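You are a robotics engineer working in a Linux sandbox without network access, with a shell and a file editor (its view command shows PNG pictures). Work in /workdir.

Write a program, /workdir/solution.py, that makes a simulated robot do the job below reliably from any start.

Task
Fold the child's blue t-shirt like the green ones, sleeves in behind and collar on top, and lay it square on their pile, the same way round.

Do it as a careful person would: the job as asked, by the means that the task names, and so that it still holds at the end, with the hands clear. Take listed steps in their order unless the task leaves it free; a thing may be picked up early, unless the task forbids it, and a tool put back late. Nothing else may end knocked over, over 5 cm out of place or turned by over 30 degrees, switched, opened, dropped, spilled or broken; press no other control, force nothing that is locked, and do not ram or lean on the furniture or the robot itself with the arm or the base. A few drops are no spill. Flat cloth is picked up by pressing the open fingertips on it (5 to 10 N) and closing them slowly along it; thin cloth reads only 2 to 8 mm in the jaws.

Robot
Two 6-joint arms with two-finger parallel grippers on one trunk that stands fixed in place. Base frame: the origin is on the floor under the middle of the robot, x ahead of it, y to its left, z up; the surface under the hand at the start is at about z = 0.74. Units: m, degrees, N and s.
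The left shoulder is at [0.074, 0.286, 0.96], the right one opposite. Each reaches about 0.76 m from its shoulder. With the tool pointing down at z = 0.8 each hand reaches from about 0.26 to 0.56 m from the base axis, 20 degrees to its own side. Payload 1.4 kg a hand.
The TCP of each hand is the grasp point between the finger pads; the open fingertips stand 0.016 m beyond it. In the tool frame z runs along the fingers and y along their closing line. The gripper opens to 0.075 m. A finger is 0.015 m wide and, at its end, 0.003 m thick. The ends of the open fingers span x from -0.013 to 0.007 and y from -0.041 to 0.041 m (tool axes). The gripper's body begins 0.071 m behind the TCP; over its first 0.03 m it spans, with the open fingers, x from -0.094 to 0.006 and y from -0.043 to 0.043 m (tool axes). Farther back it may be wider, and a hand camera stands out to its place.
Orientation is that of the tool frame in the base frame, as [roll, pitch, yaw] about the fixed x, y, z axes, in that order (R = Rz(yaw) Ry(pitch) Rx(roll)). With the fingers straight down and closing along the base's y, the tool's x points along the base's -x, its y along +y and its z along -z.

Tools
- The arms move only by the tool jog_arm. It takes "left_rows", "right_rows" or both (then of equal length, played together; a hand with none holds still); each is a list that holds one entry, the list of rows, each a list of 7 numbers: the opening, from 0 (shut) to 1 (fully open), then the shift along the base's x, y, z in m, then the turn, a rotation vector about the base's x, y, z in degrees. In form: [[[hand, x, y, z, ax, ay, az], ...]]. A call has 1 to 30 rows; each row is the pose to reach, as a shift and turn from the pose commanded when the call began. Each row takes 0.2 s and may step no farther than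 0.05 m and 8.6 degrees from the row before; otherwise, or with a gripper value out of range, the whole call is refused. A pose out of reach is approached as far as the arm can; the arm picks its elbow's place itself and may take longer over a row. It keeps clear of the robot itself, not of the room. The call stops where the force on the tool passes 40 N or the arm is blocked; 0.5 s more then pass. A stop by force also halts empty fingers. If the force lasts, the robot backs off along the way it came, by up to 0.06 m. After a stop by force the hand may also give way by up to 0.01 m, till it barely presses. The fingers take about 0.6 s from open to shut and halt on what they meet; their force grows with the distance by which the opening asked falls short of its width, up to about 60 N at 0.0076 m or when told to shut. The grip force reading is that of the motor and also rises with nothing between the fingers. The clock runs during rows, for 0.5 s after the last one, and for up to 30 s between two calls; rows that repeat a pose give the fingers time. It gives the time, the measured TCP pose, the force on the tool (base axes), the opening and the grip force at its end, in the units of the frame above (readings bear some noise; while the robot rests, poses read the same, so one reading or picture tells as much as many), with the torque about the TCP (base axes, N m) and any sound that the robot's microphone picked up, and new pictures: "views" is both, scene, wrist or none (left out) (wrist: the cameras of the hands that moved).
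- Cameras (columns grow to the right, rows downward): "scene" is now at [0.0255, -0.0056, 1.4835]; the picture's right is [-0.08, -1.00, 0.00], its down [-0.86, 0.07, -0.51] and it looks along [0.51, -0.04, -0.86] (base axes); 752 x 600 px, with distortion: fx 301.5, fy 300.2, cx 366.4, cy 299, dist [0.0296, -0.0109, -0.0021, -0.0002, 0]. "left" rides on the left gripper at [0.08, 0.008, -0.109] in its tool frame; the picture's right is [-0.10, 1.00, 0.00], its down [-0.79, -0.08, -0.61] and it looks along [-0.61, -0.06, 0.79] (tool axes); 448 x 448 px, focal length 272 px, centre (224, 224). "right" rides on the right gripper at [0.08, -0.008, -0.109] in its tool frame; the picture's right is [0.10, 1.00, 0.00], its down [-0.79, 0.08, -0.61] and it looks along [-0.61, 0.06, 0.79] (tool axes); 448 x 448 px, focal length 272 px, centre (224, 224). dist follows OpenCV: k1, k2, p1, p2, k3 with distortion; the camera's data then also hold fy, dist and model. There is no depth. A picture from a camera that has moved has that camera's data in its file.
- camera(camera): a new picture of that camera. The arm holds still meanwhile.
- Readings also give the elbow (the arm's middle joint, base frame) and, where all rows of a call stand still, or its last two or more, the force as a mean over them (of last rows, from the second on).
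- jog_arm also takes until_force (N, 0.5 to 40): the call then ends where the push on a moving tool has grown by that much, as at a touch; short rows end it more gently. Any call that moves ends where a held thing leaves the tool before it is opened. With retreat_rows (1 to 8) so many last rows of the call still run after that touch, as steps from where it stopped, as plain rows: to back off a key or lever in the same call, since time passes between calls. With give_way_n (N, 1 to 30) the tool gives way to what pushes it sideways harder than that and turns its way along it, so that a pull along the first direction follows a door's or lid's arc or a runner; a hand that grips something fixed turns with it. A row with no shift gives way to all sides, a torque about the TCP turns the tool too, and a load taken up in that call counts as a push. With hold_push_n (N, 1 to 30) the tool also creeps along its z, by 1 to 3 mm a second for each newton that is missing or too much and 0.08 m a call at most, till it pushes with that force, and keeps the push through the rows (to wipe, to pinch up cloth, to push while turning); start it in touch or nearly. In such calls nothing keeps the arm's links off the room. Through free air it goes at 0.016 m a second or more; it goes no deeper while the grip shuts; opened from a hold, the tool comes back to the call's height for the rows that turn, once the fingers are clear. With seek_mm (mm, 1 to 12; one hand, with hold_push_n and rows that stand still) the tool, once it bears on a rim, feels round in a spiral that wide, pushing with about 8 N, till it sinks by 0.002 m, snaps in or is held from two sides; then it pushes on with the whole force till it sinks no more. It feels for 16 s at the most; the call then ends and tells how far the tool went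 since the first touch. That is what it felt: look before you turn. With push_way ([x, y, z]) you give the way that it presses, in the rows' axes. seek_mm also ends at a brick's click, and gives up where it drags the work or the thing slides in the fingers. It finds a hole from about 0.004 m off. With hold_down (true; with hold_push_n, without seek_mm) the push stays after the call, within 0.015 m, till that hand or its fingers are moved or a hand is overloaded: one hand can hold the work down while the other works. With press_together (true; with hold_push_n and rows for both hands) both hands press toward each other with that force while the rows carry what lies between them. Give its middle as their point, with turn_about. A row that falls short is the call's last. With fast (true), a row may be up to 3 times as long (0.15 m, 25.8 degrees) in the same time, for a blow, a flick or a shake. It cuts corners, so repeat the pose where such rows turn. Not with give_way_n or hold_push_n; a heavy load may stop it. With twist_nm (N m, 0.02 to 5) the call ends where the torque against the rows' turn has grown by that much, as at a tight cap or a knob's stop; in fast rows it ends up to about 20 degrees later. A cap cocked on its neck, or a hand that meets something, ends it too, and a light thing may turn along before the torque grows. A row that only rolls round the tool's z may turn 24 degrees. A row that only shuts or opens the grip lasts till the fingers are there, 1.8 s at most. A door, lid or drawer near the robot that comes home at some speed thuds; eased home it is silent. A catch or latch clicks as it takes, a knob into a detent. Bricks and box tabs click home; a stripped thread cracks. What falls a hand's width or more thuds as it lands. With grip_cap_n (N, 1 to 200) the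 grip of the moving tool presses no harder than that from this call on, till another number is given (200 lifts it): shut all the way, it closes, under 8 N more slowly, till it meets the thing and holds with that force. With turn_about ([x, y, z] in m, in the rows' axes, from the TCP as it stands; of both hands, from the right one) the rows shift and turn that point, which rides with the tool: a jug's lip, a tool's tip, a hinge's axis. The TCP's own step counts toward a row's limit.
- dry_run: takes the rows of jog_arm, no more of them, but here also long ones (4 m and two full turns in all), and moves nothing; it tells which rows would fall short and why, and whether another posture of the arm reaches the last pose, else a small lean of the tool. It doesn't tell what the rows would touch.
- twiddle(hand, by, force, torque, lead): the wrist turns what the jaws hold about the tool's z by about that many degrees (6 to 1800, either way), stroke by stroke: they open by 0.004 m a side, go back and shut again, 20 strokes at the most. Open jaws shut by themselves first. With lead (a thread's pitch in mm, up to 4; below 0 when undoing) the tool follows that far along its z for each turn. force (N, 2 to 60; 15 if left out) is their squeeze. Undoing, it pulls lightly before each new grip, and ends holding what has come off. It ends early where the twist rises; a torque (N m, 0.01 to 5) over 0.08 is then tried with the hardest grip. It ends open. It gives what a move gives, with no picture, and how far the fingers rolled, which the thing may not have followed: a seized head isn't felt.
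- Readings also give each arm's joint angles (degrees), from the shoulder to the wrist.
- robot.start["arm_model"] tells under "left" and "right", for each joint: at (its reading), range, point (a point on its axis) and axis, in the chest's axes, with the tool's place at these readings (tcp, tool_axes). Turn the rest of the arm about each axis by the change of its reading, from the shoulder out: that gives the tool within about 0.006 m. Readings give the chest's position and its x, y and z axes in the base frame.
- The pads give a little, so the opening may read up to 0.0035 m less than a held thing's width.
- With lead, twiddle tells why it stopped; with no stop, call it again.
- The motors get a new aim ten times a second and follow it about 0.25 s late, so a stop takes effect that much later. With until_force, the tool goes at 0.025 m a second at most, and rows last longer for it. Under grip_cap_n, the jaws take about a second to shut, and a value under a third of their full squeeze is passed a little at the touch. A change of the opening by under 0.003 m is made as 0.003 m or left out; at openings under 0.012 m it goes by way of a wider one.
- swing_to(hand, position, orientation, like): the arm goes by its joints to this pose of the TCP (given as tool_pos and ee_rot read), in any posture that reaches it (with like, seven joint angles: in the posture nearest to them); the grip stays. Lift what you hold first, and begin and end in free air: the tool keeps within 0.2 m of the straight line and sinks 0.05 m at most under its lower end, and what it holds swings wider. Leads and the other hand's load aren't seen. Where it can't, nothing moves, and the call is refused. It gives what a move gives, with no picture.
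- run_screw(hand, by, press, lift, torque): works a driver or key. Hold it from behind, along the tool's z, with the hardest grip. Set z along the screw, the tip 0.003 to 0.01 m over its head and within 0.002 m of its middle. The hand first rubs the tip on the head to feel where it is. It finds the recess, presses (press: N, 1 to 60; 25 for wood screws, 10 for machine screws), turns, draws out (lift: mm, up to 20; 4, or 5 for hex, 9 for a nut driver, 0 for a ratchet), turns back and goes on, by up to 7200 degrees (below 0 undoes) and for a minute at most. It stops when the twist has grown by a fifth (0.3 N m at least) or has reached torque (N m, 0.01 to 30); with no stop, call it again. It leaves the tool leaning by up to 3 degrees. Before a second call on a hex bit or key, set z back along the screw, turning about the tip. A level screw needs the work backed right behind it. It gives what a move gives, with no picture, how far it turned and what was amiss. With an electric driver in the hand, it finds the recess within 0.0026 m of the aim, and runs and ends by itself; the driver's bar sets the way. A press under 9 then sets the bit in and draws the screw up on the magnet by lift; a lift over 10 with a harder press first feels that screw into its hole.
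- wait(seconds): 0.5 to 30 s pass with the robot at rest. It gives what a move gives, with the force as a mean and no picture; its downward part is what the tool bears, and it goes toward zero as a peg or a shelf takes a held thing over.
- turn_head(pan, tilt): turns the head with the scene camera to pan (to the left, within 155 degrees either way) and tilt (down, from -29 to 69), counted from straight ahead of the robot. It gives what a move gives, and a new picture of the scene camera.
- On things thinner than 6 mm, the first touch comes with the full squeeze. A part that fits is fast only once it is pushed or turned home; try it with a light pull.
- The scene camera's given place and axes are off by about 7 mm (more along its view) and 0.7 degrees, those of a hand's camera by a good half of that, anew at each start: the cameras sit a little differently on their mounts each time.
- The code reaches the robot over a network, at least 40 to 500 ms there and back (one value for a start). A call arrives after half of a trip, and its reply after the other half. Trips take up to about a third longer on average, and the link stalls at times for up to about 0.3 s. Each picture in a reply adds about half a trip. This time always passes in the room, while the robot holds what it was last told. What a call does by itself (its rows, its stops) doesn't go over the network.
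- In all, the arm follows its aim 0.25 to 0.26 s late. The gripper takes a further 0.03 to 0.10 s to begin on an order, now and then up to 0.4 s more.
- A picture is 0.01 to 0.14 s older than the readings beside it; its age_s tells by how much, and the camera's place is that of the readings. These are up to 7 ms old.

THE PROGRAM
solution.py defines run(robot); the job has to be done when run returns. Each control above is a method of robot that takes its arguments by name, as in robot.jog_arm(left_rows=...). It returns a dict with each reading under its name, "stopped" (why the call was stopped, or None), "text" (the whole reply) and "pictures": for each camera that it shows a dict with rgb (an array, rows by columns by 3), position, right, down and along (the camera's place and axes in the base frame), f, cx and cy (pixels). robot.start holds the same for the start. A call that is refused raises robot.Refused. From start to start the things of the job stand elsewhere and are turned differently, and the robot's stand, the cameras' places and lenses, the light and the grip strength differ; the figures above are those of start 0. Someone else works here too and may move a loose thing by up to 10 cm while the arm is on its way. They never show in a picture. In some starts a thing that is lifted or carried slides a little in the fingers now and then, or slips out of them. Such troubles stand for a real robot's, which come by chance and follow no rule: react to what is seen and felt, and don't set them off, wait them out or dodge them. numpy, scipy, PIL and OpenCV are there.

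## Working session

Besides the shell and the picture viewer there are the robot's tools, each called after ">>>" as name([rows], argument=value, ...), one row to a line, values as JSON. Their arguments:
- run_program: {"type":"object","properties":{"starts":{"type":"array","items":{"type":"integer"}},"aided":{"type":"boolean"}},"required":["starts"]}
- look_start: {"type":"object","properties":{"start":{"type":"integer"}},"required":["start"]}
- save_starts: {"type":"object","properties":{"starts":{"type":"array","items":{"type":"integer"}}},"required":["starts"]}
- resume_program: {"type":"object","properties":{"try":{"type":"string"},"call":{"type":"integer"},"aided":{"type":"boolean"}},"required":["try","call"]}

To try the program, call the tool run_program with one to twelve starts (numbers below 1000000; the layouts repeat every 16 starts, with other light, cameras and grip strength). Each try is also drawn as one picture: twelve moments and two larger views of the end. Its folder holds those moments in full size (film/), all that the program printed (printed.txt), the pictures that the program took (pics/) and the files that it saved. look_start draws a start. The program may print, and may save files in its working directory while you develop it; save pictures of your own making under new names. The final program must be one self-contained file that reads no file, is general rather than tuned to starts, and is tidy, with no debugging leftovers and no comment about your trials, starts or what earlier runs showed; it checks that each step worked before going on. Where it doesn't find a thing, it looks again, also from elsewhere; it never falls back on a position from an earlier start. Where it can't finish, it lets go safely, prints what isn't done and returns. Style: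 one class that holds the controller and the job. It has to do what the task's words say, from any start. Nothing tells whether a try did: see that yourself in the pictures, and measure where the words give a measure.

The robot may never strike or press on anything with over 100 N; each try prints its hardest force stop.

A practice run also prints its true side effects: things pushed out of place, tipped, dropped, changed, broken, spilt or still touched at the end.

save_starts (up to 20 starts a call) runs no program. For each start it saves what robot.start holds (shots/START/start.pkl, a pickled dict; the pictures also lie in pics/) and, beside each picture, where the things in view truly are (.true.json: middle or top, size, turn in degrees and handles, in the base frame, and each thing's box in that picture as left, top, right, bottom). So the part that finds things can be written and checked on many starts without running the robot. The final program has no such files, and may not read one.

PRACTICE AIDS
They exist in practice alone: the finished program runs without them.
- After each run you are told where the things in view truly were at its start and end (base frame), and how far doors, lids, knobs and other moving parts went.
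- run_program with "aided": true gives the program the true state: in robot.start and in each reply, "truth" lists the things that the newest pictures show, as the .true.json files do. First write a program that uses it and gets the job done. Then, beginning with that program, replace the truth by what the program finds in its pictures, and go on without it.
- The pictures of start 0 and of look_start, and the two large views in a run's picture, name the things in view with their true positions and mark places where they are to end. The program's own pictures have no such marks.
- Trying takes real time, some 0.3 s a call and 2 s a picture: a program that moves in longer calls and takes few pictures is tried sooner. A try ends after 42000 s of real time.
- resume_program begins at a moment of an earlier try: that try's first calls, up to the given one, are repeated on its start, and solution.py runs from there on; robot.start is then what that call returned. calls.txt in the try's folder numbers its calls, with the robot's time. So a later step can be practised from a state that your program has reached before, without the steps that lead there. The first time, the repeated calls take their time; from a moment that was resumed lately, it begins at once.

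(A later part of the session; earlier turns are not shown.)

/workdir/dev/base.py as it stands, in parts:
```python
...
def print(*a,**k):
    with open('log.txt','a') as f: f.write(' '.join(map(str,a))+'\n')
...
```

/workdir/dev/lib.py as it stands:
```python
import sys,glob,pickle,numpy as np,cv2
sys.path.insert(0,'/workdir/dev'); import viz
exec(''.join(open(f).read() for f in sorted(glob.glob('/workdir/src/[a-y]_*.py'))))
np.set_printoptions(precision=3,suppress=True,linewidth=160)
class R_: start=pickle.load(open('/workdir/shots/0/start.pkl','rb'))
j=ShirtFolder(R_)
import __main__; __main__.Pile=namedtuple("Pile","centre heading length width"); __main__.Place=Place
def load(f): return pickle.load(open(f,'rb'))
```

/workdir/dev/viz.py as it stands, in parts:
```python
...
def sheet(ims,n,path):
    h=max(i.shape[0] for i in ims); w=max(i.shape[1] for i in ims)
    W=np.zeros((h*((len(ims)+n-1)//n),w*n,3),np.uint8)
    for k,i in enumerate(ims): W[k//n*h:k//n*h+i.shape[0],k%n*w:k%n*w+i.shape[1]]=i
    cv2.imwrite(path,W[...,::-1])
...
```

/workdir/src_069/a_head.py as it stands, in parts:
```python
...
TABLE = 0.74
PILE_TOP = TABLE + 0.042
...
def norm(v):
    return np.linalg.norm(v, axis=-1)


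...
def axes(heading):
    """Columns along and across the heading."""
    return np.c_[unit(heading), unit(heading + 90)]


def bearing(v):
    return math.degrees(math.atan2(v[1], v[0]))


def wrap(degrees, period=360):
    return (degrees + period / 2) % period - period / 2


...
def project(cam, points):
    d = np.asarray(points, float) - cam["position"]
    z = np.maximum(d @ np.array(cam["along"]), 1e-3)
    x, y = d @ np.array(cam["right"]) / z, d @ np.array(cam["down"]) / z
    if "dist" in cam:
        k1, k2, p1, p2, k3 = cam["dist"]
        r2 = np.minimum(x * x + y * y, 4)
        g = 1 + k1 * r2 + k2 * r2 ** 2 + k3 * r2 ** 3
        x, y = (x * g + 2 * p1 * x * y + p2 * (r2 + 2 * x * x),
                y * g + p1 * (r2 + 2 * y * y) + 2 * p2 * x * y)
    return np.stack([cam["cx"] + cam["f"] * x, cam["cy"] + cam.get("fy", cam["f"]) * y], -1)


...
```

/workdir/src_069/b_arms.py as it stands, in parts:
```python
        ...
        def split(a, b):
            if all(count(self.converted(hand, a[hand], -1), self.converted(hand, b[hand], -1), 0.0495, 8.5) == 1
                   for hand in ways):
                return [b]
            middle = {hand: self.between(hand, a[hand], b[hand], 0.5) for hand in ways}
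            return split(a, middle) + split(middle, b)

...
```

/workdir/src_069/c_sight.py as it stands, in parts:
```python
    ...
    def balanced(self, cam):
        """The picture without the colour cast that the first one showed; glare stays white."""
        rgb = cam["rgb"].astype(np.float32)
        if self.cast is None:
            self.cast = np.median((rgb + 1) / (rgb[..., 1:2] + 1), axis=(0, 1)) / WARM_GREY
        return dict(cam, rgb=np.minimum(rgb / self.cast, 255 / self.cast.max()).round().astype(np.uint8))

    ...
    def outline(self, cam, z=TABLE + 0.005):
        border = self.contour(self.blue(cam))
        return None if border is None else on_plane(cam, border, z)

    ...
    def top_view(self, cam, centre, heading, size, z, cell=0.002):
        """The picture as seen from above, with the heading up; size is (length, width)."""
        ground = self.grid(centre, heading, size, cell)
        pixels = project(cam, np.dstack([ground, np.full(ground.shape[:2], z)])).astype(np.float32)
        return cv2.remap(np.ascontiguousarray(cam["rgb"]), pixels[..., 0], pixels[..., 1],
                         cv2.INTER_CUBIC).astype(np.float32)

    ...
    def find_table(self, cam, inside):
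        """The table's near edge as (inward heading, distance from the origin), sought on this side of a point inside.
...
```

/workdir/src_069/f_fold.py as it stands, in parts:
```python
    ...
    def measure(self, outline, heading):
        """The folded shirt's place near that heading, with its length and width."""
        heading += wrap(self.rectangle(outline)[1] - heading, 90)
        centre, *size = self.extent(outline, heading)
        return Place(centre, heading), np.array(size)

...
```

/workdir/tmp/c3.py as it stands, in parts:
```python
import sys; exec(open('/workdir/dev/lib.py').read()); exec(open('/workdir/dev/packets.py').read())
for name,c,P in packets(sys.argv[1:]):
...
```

View /workdir/tmp/r.png

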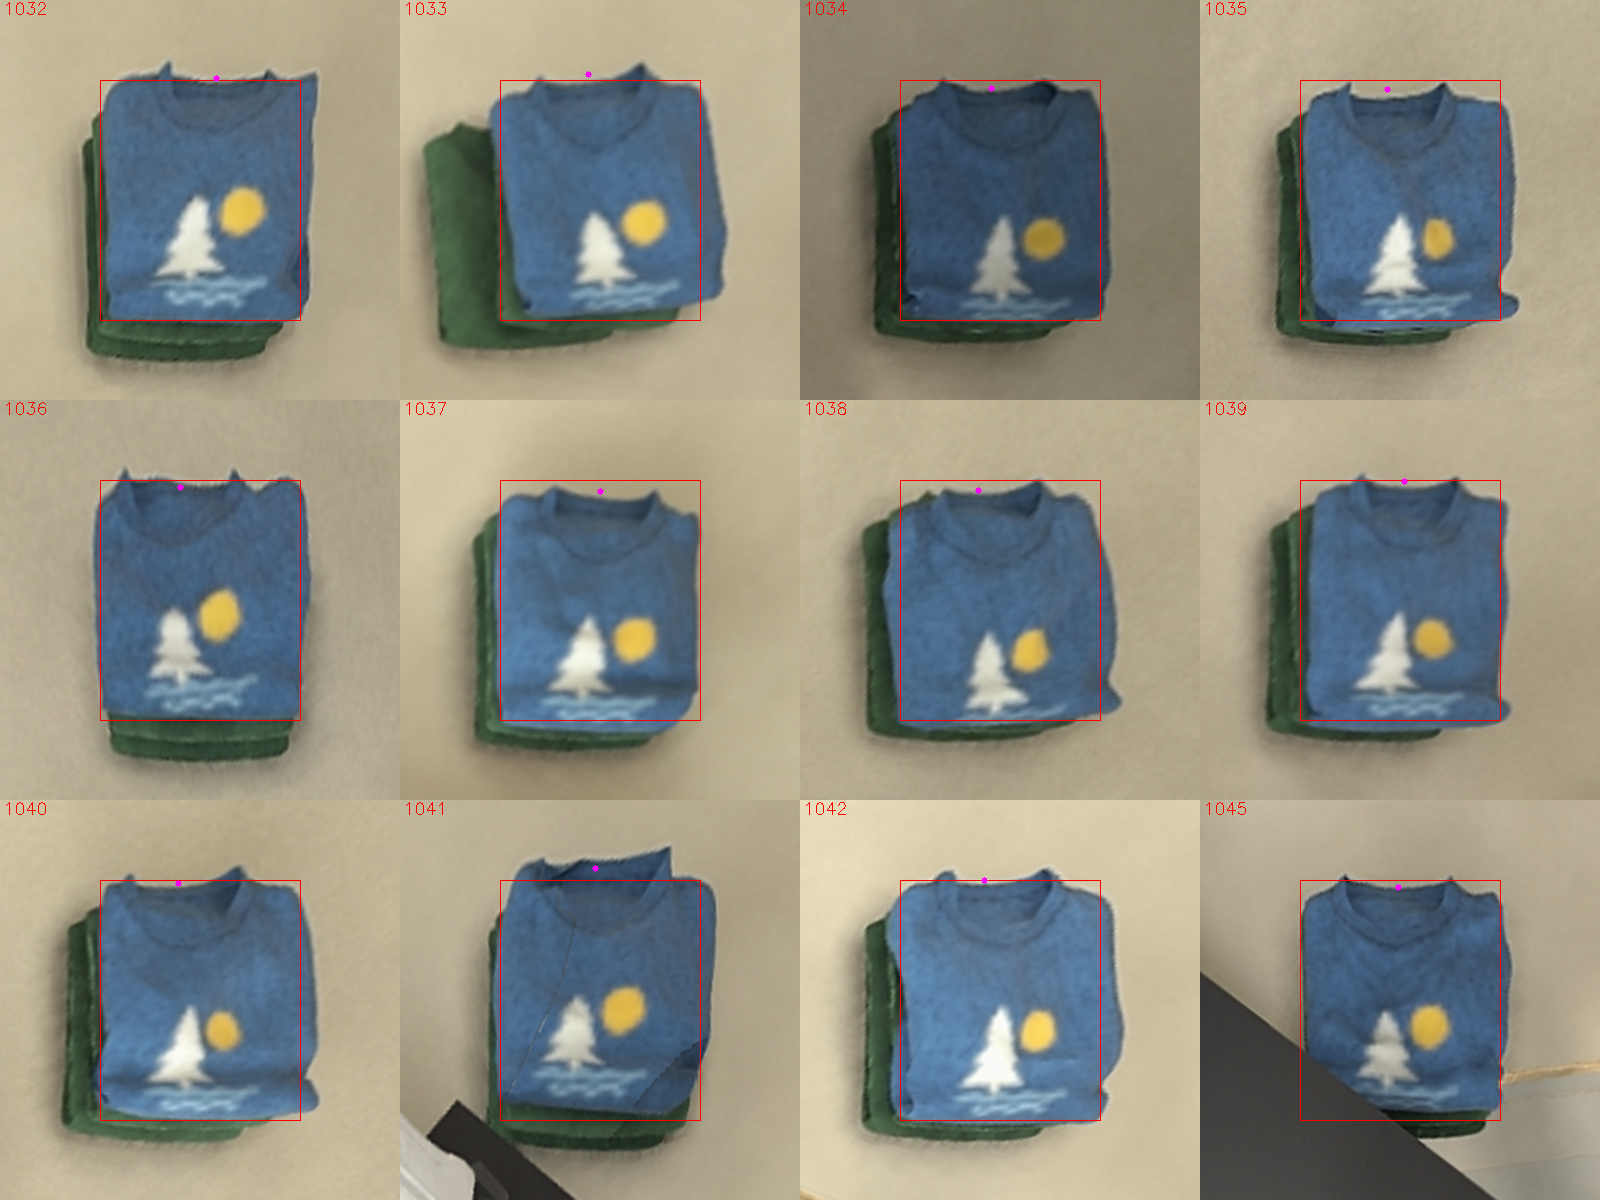

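View /workdir/runs/069_start1045/film.png

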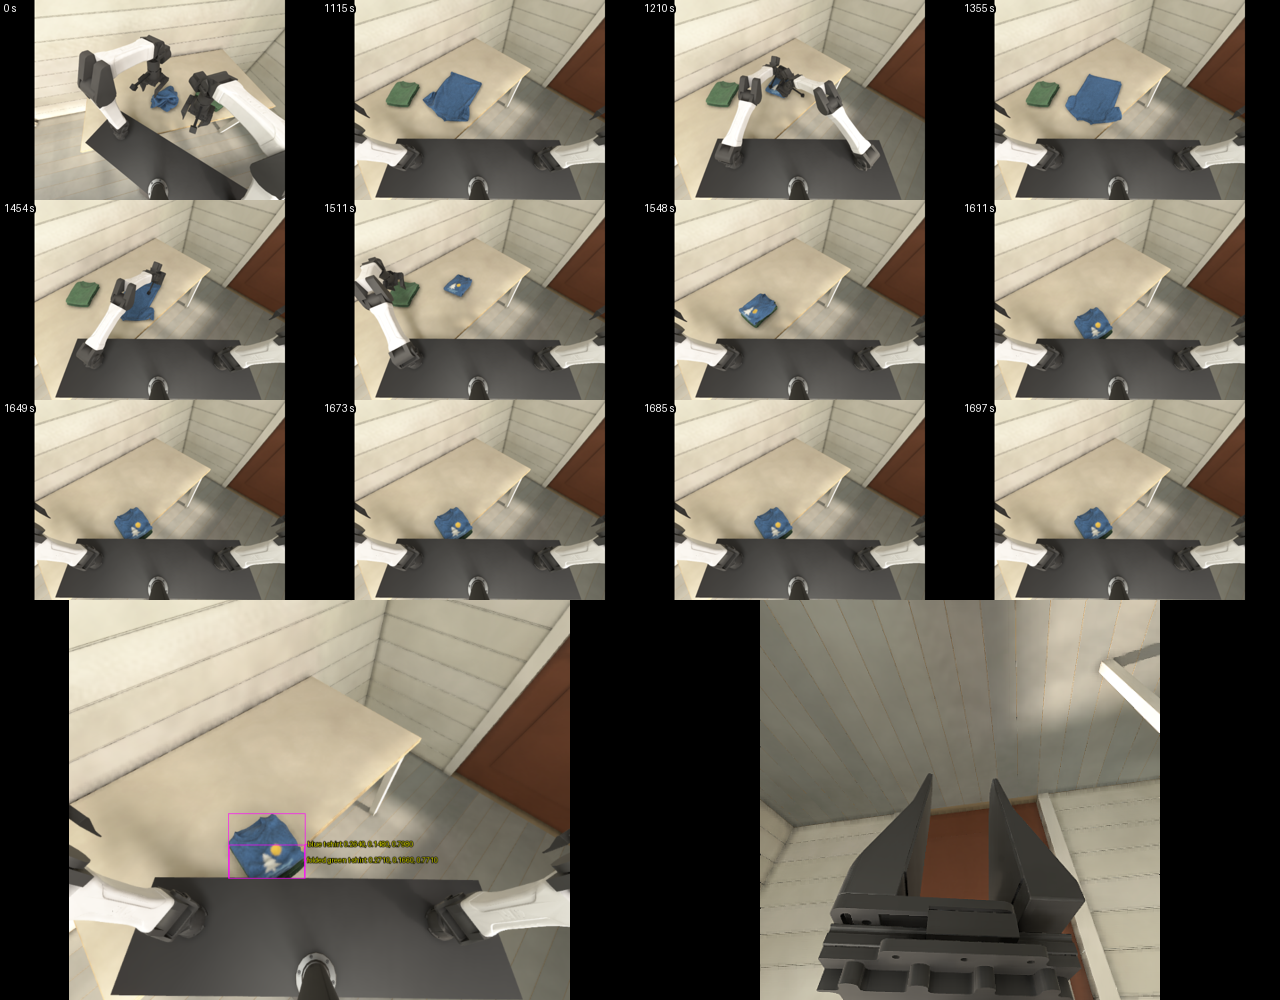

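```bash
cd /workdir; cat > dev/seqv.py <<'E'
"""seqv.py TRY FROM TO [cx cy S N]: top views of an unaided try"""
import sys,glob,json; exec(open('/workdir/dev/lib.py').read()); ims=[]
def pic(f):
    c=viz.load(f); return j.balanced({k:(np.array(v) if k in('position','right','down','along') else v) for k,v in c.items()})
a=sys.argv; cx,cy,S,N=[float(x) for x in a[4:8]] if len(a)>4 else (0.48,-0.15,0.9,6)
for f in sorted(glob.glob(f'/workdir/runs/{a[1]}/pics/*scene.png')):
    n=int(f.split('/')[-1].split('_')[0])
    if int(a[2])<=n<=int(a[3]):
        c=pic(f); px=int(1500/N)
        if len(a)>8 and (c['rgb'].max(axis=2)<60)[100:330,200:560].sum()>800: continue
        im=np.ascontiguousarray(j.top_view(c,np.array([cx,cy]),0,(S*0.75,S),TABLE+0.02,S/(px-0.5)).clip(0,255).astype(np.uint8)); cv2.putText(im,str(n),(3,12),0,.5,(255,0,0),1); ims.append(im)
viz.sheet(ims,int(N),'/workdir/tmp/r.png'); print(len(ims))
E
python dev/seqv.py 069_start1033 283 330; tail -45 runs/069_start1033/calls.txt | tr '\n' ';'
```

```text
16
276 703.2 s dry_run;277 707.2 s jog_arm;278 707.7 s camera;279 711.6 s jog_arm;280 715.0 s jog_arm;281 721.9 s jog_arm;282 722.4 s camera;283 727.8 s jog_arm;284 729.5 s jog_arm;285 730.0 s camera;286 734.0 s jog_arm;287 739.2 s jog_arm;288 746.8 s jog_arm;289 747.3 s camera;290 747.9 s camera;291 748.5 s camera;292 752.3 s jog_arm;293 752.7 s camera;294 759.9 s jog_arm;295 762.4 s jog_arm;296 766.7 s jog_arm;297 767.2 s camera;298 767.9 s camera;299 773.5 s jog_arm;300 773.9 s camera;301 777.9 s jog_arm;302 782.8 s jog_arm;303 790.0 s jog_arm;304 790.5 s camera;305 791.1 s camera;306 791.8 s camera;307 793.5 s dry_run;308 798.8 s jog_arm;309 799.2 s camera;310 804.5 s jog_arm;311 808.2 s jog_arm;312 812.0 s jog_arm;313 815.7 s jog_arm;314 819.4 s jog_arm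;315 823.1 s jog_arm;316 826.8 s jog_arm;317 828.9 s jog_arm;318 834.5 s jog_arm;319 834.9 s camera;320 835.8 s camera;
```

View /workdir/tmp/r.png

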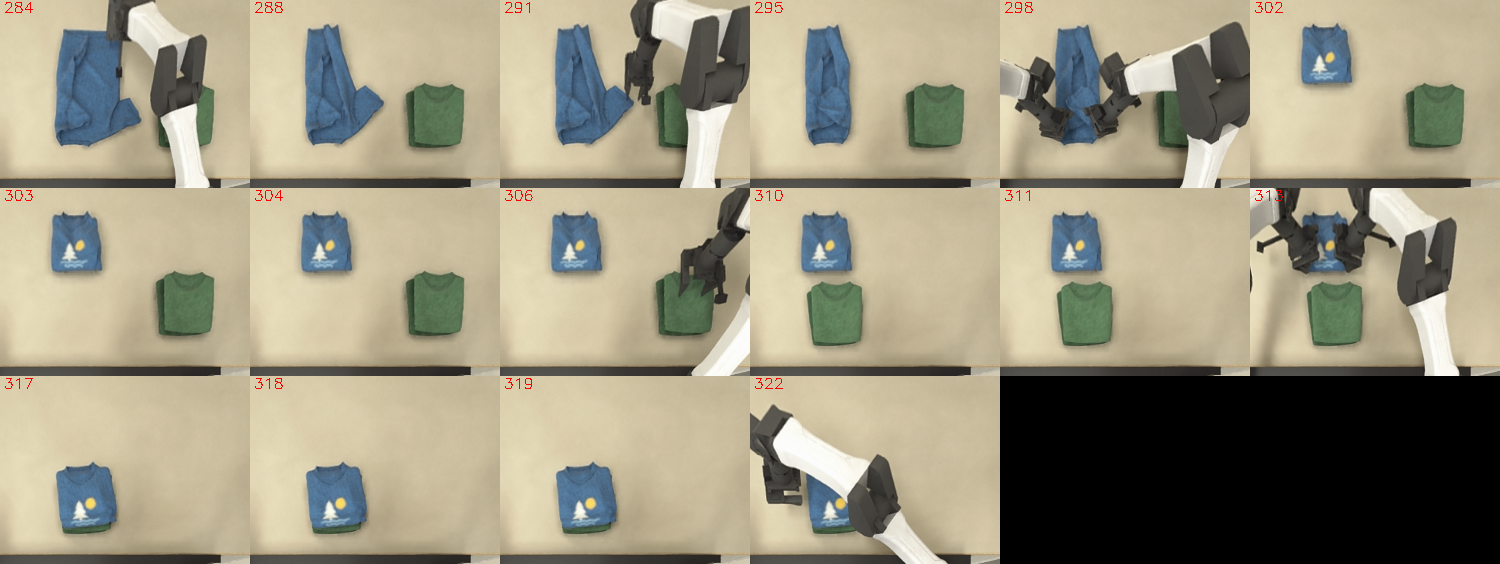

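```bash
cd /workdir; grep -l "push_pile" dev/*.py | xargs ls -lt | head; cat dev/devtools.py; cat dev/contact.py; cat dev/x1.py
```

```text
-rw-r--r-- 1 agent agent 1323 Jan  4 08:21 dev/chk8.py
-rw-r--r-- 1 agent agent 1802 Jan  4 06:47 dev/_e.py
-rw-r--r-- 1 agent agent 2348 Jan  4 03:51 dev/chk7.py
-rw-r--r-- 1 agent agent 1046 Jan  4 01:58 dev/shear.py
-rw-r--r-- 1 agent agent 3805 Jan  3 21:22 dev/chk6.py
-rw-r--r-- 1 agent agent 1499 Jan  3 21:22 dev/v2.py
-rw-r--r-- 1 agent agent 1298 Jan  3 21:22 dev/hdr.py
-rw-r--r-- 1 agent agent 1410 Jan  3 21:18 dev/turns.py
-rw-r--r-- 1 agent agent 2152 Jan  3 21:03 dev/pushes.py
-rw-r--r-- 1 agent agent 1898 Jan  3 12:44 dev/w3.py

import time, pickle, sys
np.set_printoptions(precision=3,suppress=True,linewidth=160)
def print(*a,**k):
    with open('log.txt','a') as f: f.write(re.sub(r'np.float64\((-?\d+\.\d{1,3})\d*\)',r'\1',' '.join(map(str,a))).replace('array','')+'\n')
class Tap:
    """logs calls, keeps pictures and state"""
    def __init__(s,robot): s.r=robot; s.start=robot.start; s.Refused=robot.Refused; s.n=0; s.t0=time.time(); s.job=None; s.tag=''
    def who(s):
        f=sys._getframe(2); names=[]
        while f and len(names)<2:
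            if f.f_code.co_name not in('move','carry','survey','<dictcomp>','look','photo'): names.append(f.f_code.co_name)
            f=f.f_back
        return names
    def jog_arm(s,**k):
        rep=s.r.jog_arm(**k); j=s.job; j.reading=rep
        o=f"{'<'.join(s.who())} t={rep['t']:.1f} w={time.time()-s.t0:.0f}"+(f" STOP={rep['stopped']}" if rep['stopped'] else '')
        for h in HANDS:
            if h+'_rows' in k: o+=f" |{h[0]} {j.tip(h)} e{np.round(1000*(j.tip(h)-j.aim[h][0])).astype(int)} F{np.round(rep[h+'_force']).astype(int)} w{rep[h+'_gripper_width']*1000:.1f}"
        print(o)
        for l in rep['text'].split('\n'):
            if not l.startswith(('t:','left_','right_','chest','head pan','left joints','right joints','truth','stopped')): print('     >',l[:200])
        s.dump(rep['t']); return rep
    def dump(s,t):
        d={k:(tuple(v) if isinstance(v,Place) else v) for k,v in vars(s.job).items() if k not in('robot','reading','cam','background') and not callable(v)}
        with open('state.pkl','ab') as f: pickle.dump((t,d),f)
    def camera(s,camera):
        rep=s.r.camera(camera=camera); j=s.job; s.n+=1; c=rep['pictures'][camera]
        if s.who()[0] in('show_hand',): return rep
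        if s.who()[0]=='has_moved' and not j.__dict__.get('keep'): return rep
        if camera=='scene' and hasattr(j,'corrected'): c=j.corrected(c,j.camera_error)
        tr=rep.get('truth',[]); tr=tr['things'] if isinstance(tr,dict) else tr
        pickle.dump(dict(c,truth=tr,tips={h:j.tip(h) for h in HANDS},Rs={h:j.pose(h)[1] for h in HANDS},open=dict(j.opening),table=j.table,pile=j.pile and tuple(j.pile),origin=j.origin),open(f'p{s.n:03d}_{camera}_{s.tag or s.who()[0]}.pkl','wb')); s.tag=''
        s.truth=tr
        for t in tr:
            if 'blue' in t['name']: s.K=np.array(t['own_corners']+[t['neck']]); s.blue=t; print(f'   pic{s.n} truth',s.K.tolist(),t['lies_open'],t['top_z'],[(u['centre'][:2],u['yaw']+90) for u in sorted([u for u in tr if 'green' in u['name']],key=lambda u:-u['centre'][2])])
        s.dump(j.reading['t']); return rep
    def dry_run(s,**k):
        try: rep=s.r.dry_run(**k)
        except s.Refused as e: print('     dry refused',e); raise
        if 'every row' not in rep['text']: print('     dry',rep['text'][:130])
        return rep
    def __getattr__(s,k): return getattr(s.r,k)
def begin(robot,cls):
    tap=Tap(robot); j=tap.job=cls(tap)
    if 'STATE' in globals(): vars(j).update(pickle.loads(bytes.fromhex(STATE)))
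    for k in('pile','home'):
        if getattr(j,k): setattr(j,k,Place(*getattr(j,k)[:2]))
    return j
def snap(j,tag,cam='scene'):
    j.robot.tag=tag; c=j.robot.camera(cam)['pictures'][cam]
    return j.corrected(c,j.camera_error) if cam=='scene' else c
def check(j,ways,tag=''):
    rows=j.rows(ways); print('   check',tag,len(rows),'clear',round(min(j.clearance(r) for r in rows),3),'slack',[round(min(j.slack(h,*r[h][:2]) for r in rows)) for h in ways])
import glob,re,sys,numpy as np
B={'l':np.array([0.06,0.3]),'r':np.array([0.06,-0.3])}
for d in sorted(sum((glob.glob(f'/workdir/runs/{r}_*') for r in sys.argv[1:]),[])):
    out={'l':[],'r':[]}
    for l in open(d+'/log.txt'):
        if l.startswith('pinch<'):
            for m in re.finditer(r'\|([lr]) \[([^\]]*)\] e\[([^\]]*)\] F\[[^\]]*\] w([\d.]+)',l):
                p=np.array(m[2].split(),float)
                if float(m[4])<12: out[m[1]].append((np.linalg.norm(p[:2]-B[m[1]]),p[2],l[6:].split()[0],float(m[4])))
    for h in 'lr': print(d[-2:],h,' '.join(f"{r:.2f}:{(z-0.74)*1000:.0f}{ {'hang':'','fold_over':'F','fold_collar':'C','draw_on':'D'}.get(w,'?')}{'!' if g<0.8 else ''}" for r,z,w,g in sorted(out[h])))
def run(robot):
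    j=begin(robot,J)
    try:
        j.prepare(); print('PARK',j.park_pile())
        for _ in range(2):
            O=j.survey(); c=O.mean(axis=0); q=j.spot(0.25,0.4)
            if norm(c-q)<0.12: break
            h='left'; fr=j.leant(h,at(c,0.76),tool(j.azimuth(h,c)))
            j.pinch({h:(at(c,0.755),fr)},0.7,3); j.move({h:[(at(c,0.92),fr),(at(q,0.9),tool(20)),(at(q,0.8),tool(20))]}); j.let_go({h:np.zeros(2)},0.8)
        for z,step,opt in [(0.005,0.022,{}),(0.012,0.022,{}),(0.005,0.044,dict(until_force=30)),(0.008,0.022,{}),(0.008,0.012,{})]:
            j.fetch_pile(Place(j.spot(0.35),0),0.22)
            goal=Place(j.pile.centre+axes(j.pile.heading)@[0.12,-0.38],j.pile.heading-8)
            push=j.plan_push(j.pile,goal,PUSH_STYLES[0]); w=j.pushing_way(*push)
            if not w: print('NOWAY'); continue
            hand,over,poses=w; poses=[(at(t,TABLE+z),f) for t,f in poses]
            j.move({hand:over}); j.move({hand:poses[:-1]},step,**opt); j.move({hand:[poses[-1],(poses[-1][0]+0.09*UP,poses[-1][1])]})
            e=push.places[-1]; j.pile=j.sight_pile(e); print('RESULT',z,step,np.round(1000*(j.pile.centre-e.centre)),round(j.pile.heading-e.heading),'aside',push.aside)
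        j.rest(*HANDS)
    except Exception: print(traceback.format_exc())
```

```bash
cd /workdir; python dev/seqv.py 069_start1045 60 720 0.5 0.27 1.1 8 x
```

```text
145
```

View /workdir/tmp/r.png

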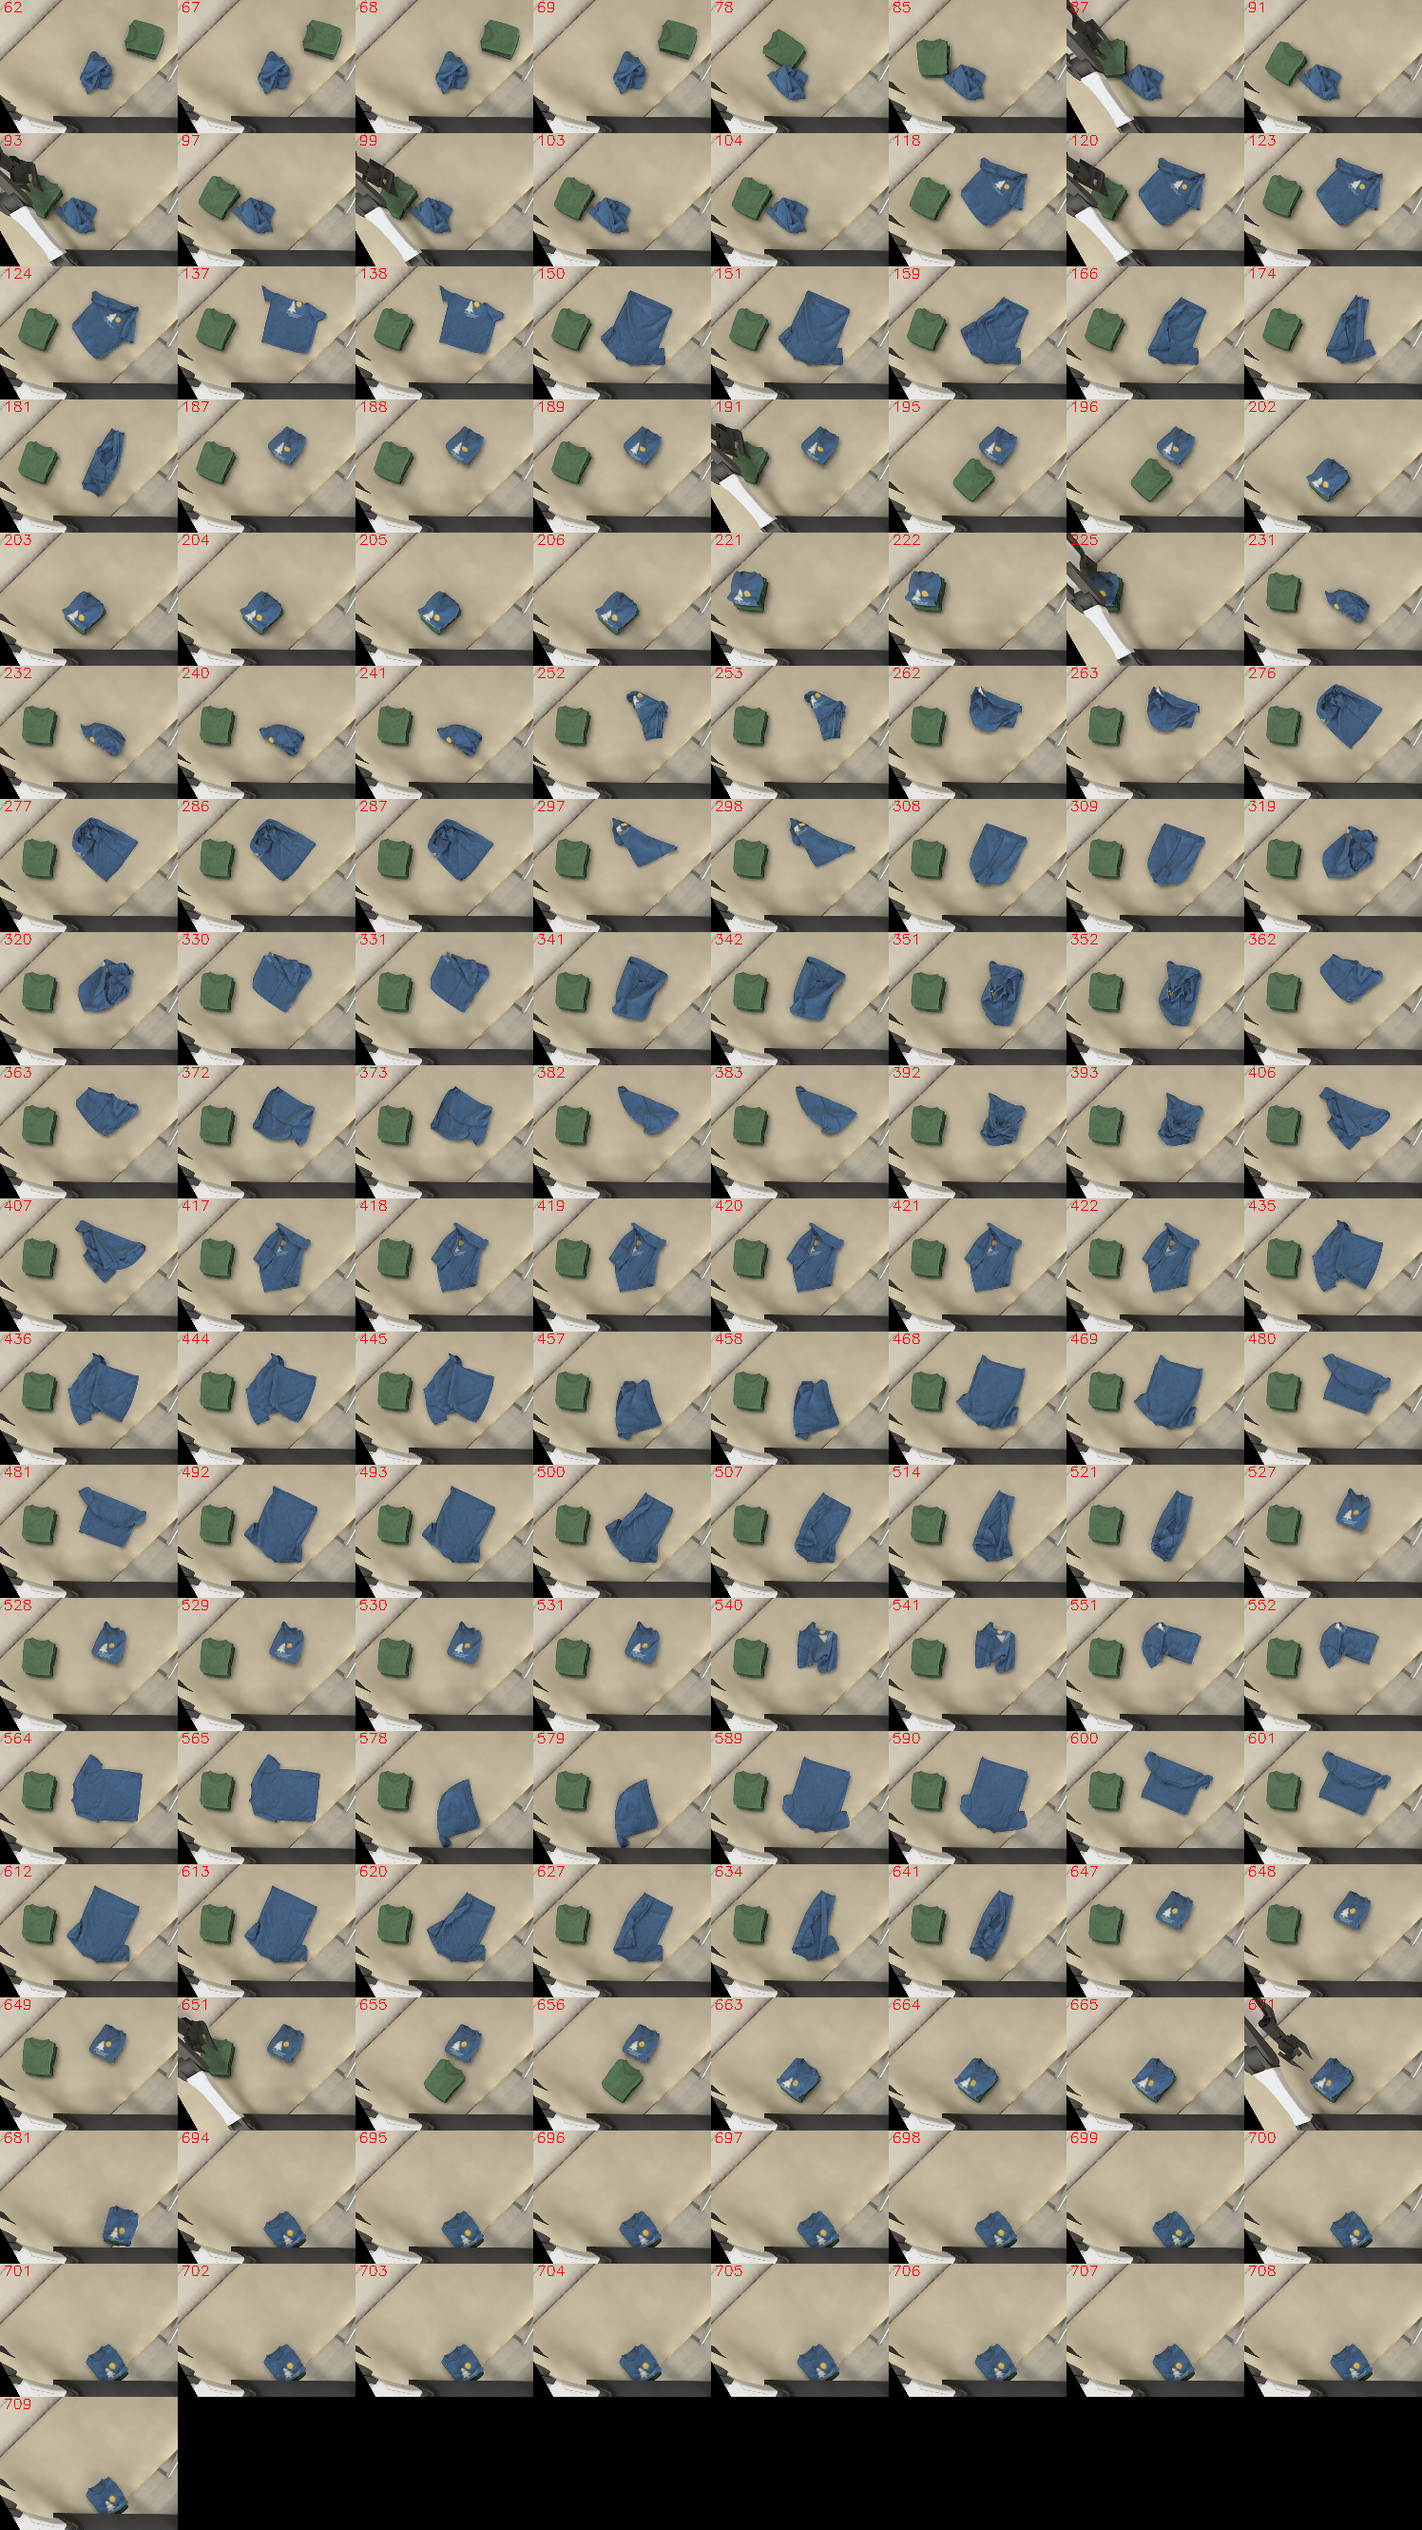

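```bash
cd /workdir; cat > tmp/p3.py <<'E'
import sys,glob,re,ast; exec(open('/workdir/dev/lib.py').read())
def place(l):
    m=re.findall(r'centre=\(\[\s*(\S+?)\s*,\s*(\S+?)\s*\]\), heading=(\S+?)\)',l); return [(np.array([float(a),float(b)]),float(c)) for a,b,c in m]
R=[]
for run in sys.argv[1:]:
  for d in sorted(glob.glob(f'/workdir/runs/{run}_*')):
    pend=None
    try: L=open(d+'/log.txt').readlines()
    except: continue
    for l in L:
        if l.startswith('PUSH_PILE'):
            P=place(l)
            if len(P)==2: pend=(seen,P[1])
        elif l.startswith('SIGHT_PILE'):
            seen=place(l)[0]
            if pend:
                (s,h),(e,g)=pend; pend=None; tw=wrap(g-h); A=axes(bearing(e-s)); sg=np.sign(tw)
                R.append([int(d.split('start')[1])%16,norm(e-s)*1e3,abs(tw),*((seen[0]-e)@A*1e3*[1,sg]),wrap(seen[1]-g)*sg])
R=np.array(R)
for lo,hi in((0,70),(70,150),(150,280),(280,900)):
  for cur in(0,1):
    S=R[(R[:,1]>=lo)&(R[:,1]<hi)&((R[:,2]/R[:,1]>0.15)==cur)]
    if len(S): print(lo,hi,cur,len(S),'mean',np.round(S[:,1:].mean(0)),'sd',np.round(S[:,3:].std(0)))
print(np.round(R[R[:,0]==5]).astype(int))
E
python tmp/p3.py 056 057 058 059 060 061 062 063 064 065 067
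python - <<'E'
import sys,glob; exec(open('/workdir/dev/lib.py').read())
for n in(663,681,694):
    c=viz.load(f'/workdir/runs/069_start1045/pics/{n}_scene.png'); c=j.balanced({k:(np.array(v) if k in('position','right','down','along') else v) for k,v in c.items()})
    print(j.measure(j.outline(c,PILE_TOP+0.012),{663:-30,681:0,694:35}[n]))
print(j.find_table(c,np.array([0.46,0.24])))
E
```

```text
0 70 0 14 mean [50.  4. -2.  2.  0.] sd [7. 5. 2.]
0 70 1 63 mean [38. 10. -6.  0. -0.] sd [16.  6. 14.]
70 150 0 5 mean [94.  7. -3. -3. -0.] sd [7. 8. 2.]
70 150 1 35 mean [108.  28.  -3.   5.  -0.] sd [ 8. 11.  5.]
150 280 0 12 mean [224.  21.  -9. -10.  -3.] sd [19. 15.  3.]
150 280 1 16 mean [204.  42.  -6. -11.  -2.] sd [11. 54. 14.]
280 900 0 33 mean [402.  19.  -2. -10.   0.] sd [13. 18.  3.]
280 900 1 5 mean [303.  66. -21.  21.  11.] sd [19. 16. 14.]
[[  5 314  34   0 -13  -1]
 [  5 200  48   1  -2   3]
 [  5 115  19   1   8  -2]
 [  5 119  36   6  10   0]
 [  5 328  67 -17  28   2]
 [  5 117  31   1   8 -11]
 [  5  25   9  -4  -4  -2]
 [  5  39  11  -1  -6   1]
 [  5 295  58 -10  34   3]
 [  5 138  38   5  18   1]
 [  5  44   7  -8  -4   1]
 [  5 272  56 -12  35   2]
 [  5  54  21   4  -6  -4]
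 [  5  63  16  -5  -2   3]
 [  5 435  50   7  12   1]
 [  5 262  41   5   5  -1]
 [  5  30   3   5   7   0]
 [  5 123  39   1  19  -7]
 [  5  64   4  -2  -5   1]
 [  5 299  66 -32  29  12]
 [  5 106  24   0  13   1]
 [  5 279  26   7 -17  -3]
 [  5 313  35   1 -15   0]
 [  5 128  35  -2  22  -3]
 [  5  94  11  -2 -11   1]
 [  5 134  28 -18   4   5]
 [  5 147  23 -12  13   8]
 [  5  94  36   2  -9   0]
 [  5  84  25  -6  13   4]
 [  5  43  19  -9  -6   4]
 [  5 232   9 -65 -22  -5]
 [  5  95  23  -4  10   1]
 [  5 268  32   2 -20  -4]]
(Place(centre=array([0.394, 0.262]), heading=np.float64(-41.47291638493027)), array([0.215, 0.19 ]))
(Place(centre=array([0.312, 0.068]), heading=np.float64(-15.281403958049452)), array([0.211, 0.187]))
(Place(centre=array([0.277, 0.153]), heading=np.float64(35.78197633523416)), array([0.211, 0.188]))
(np.float64(45.5), np.float64(0.22959836937493483))
```

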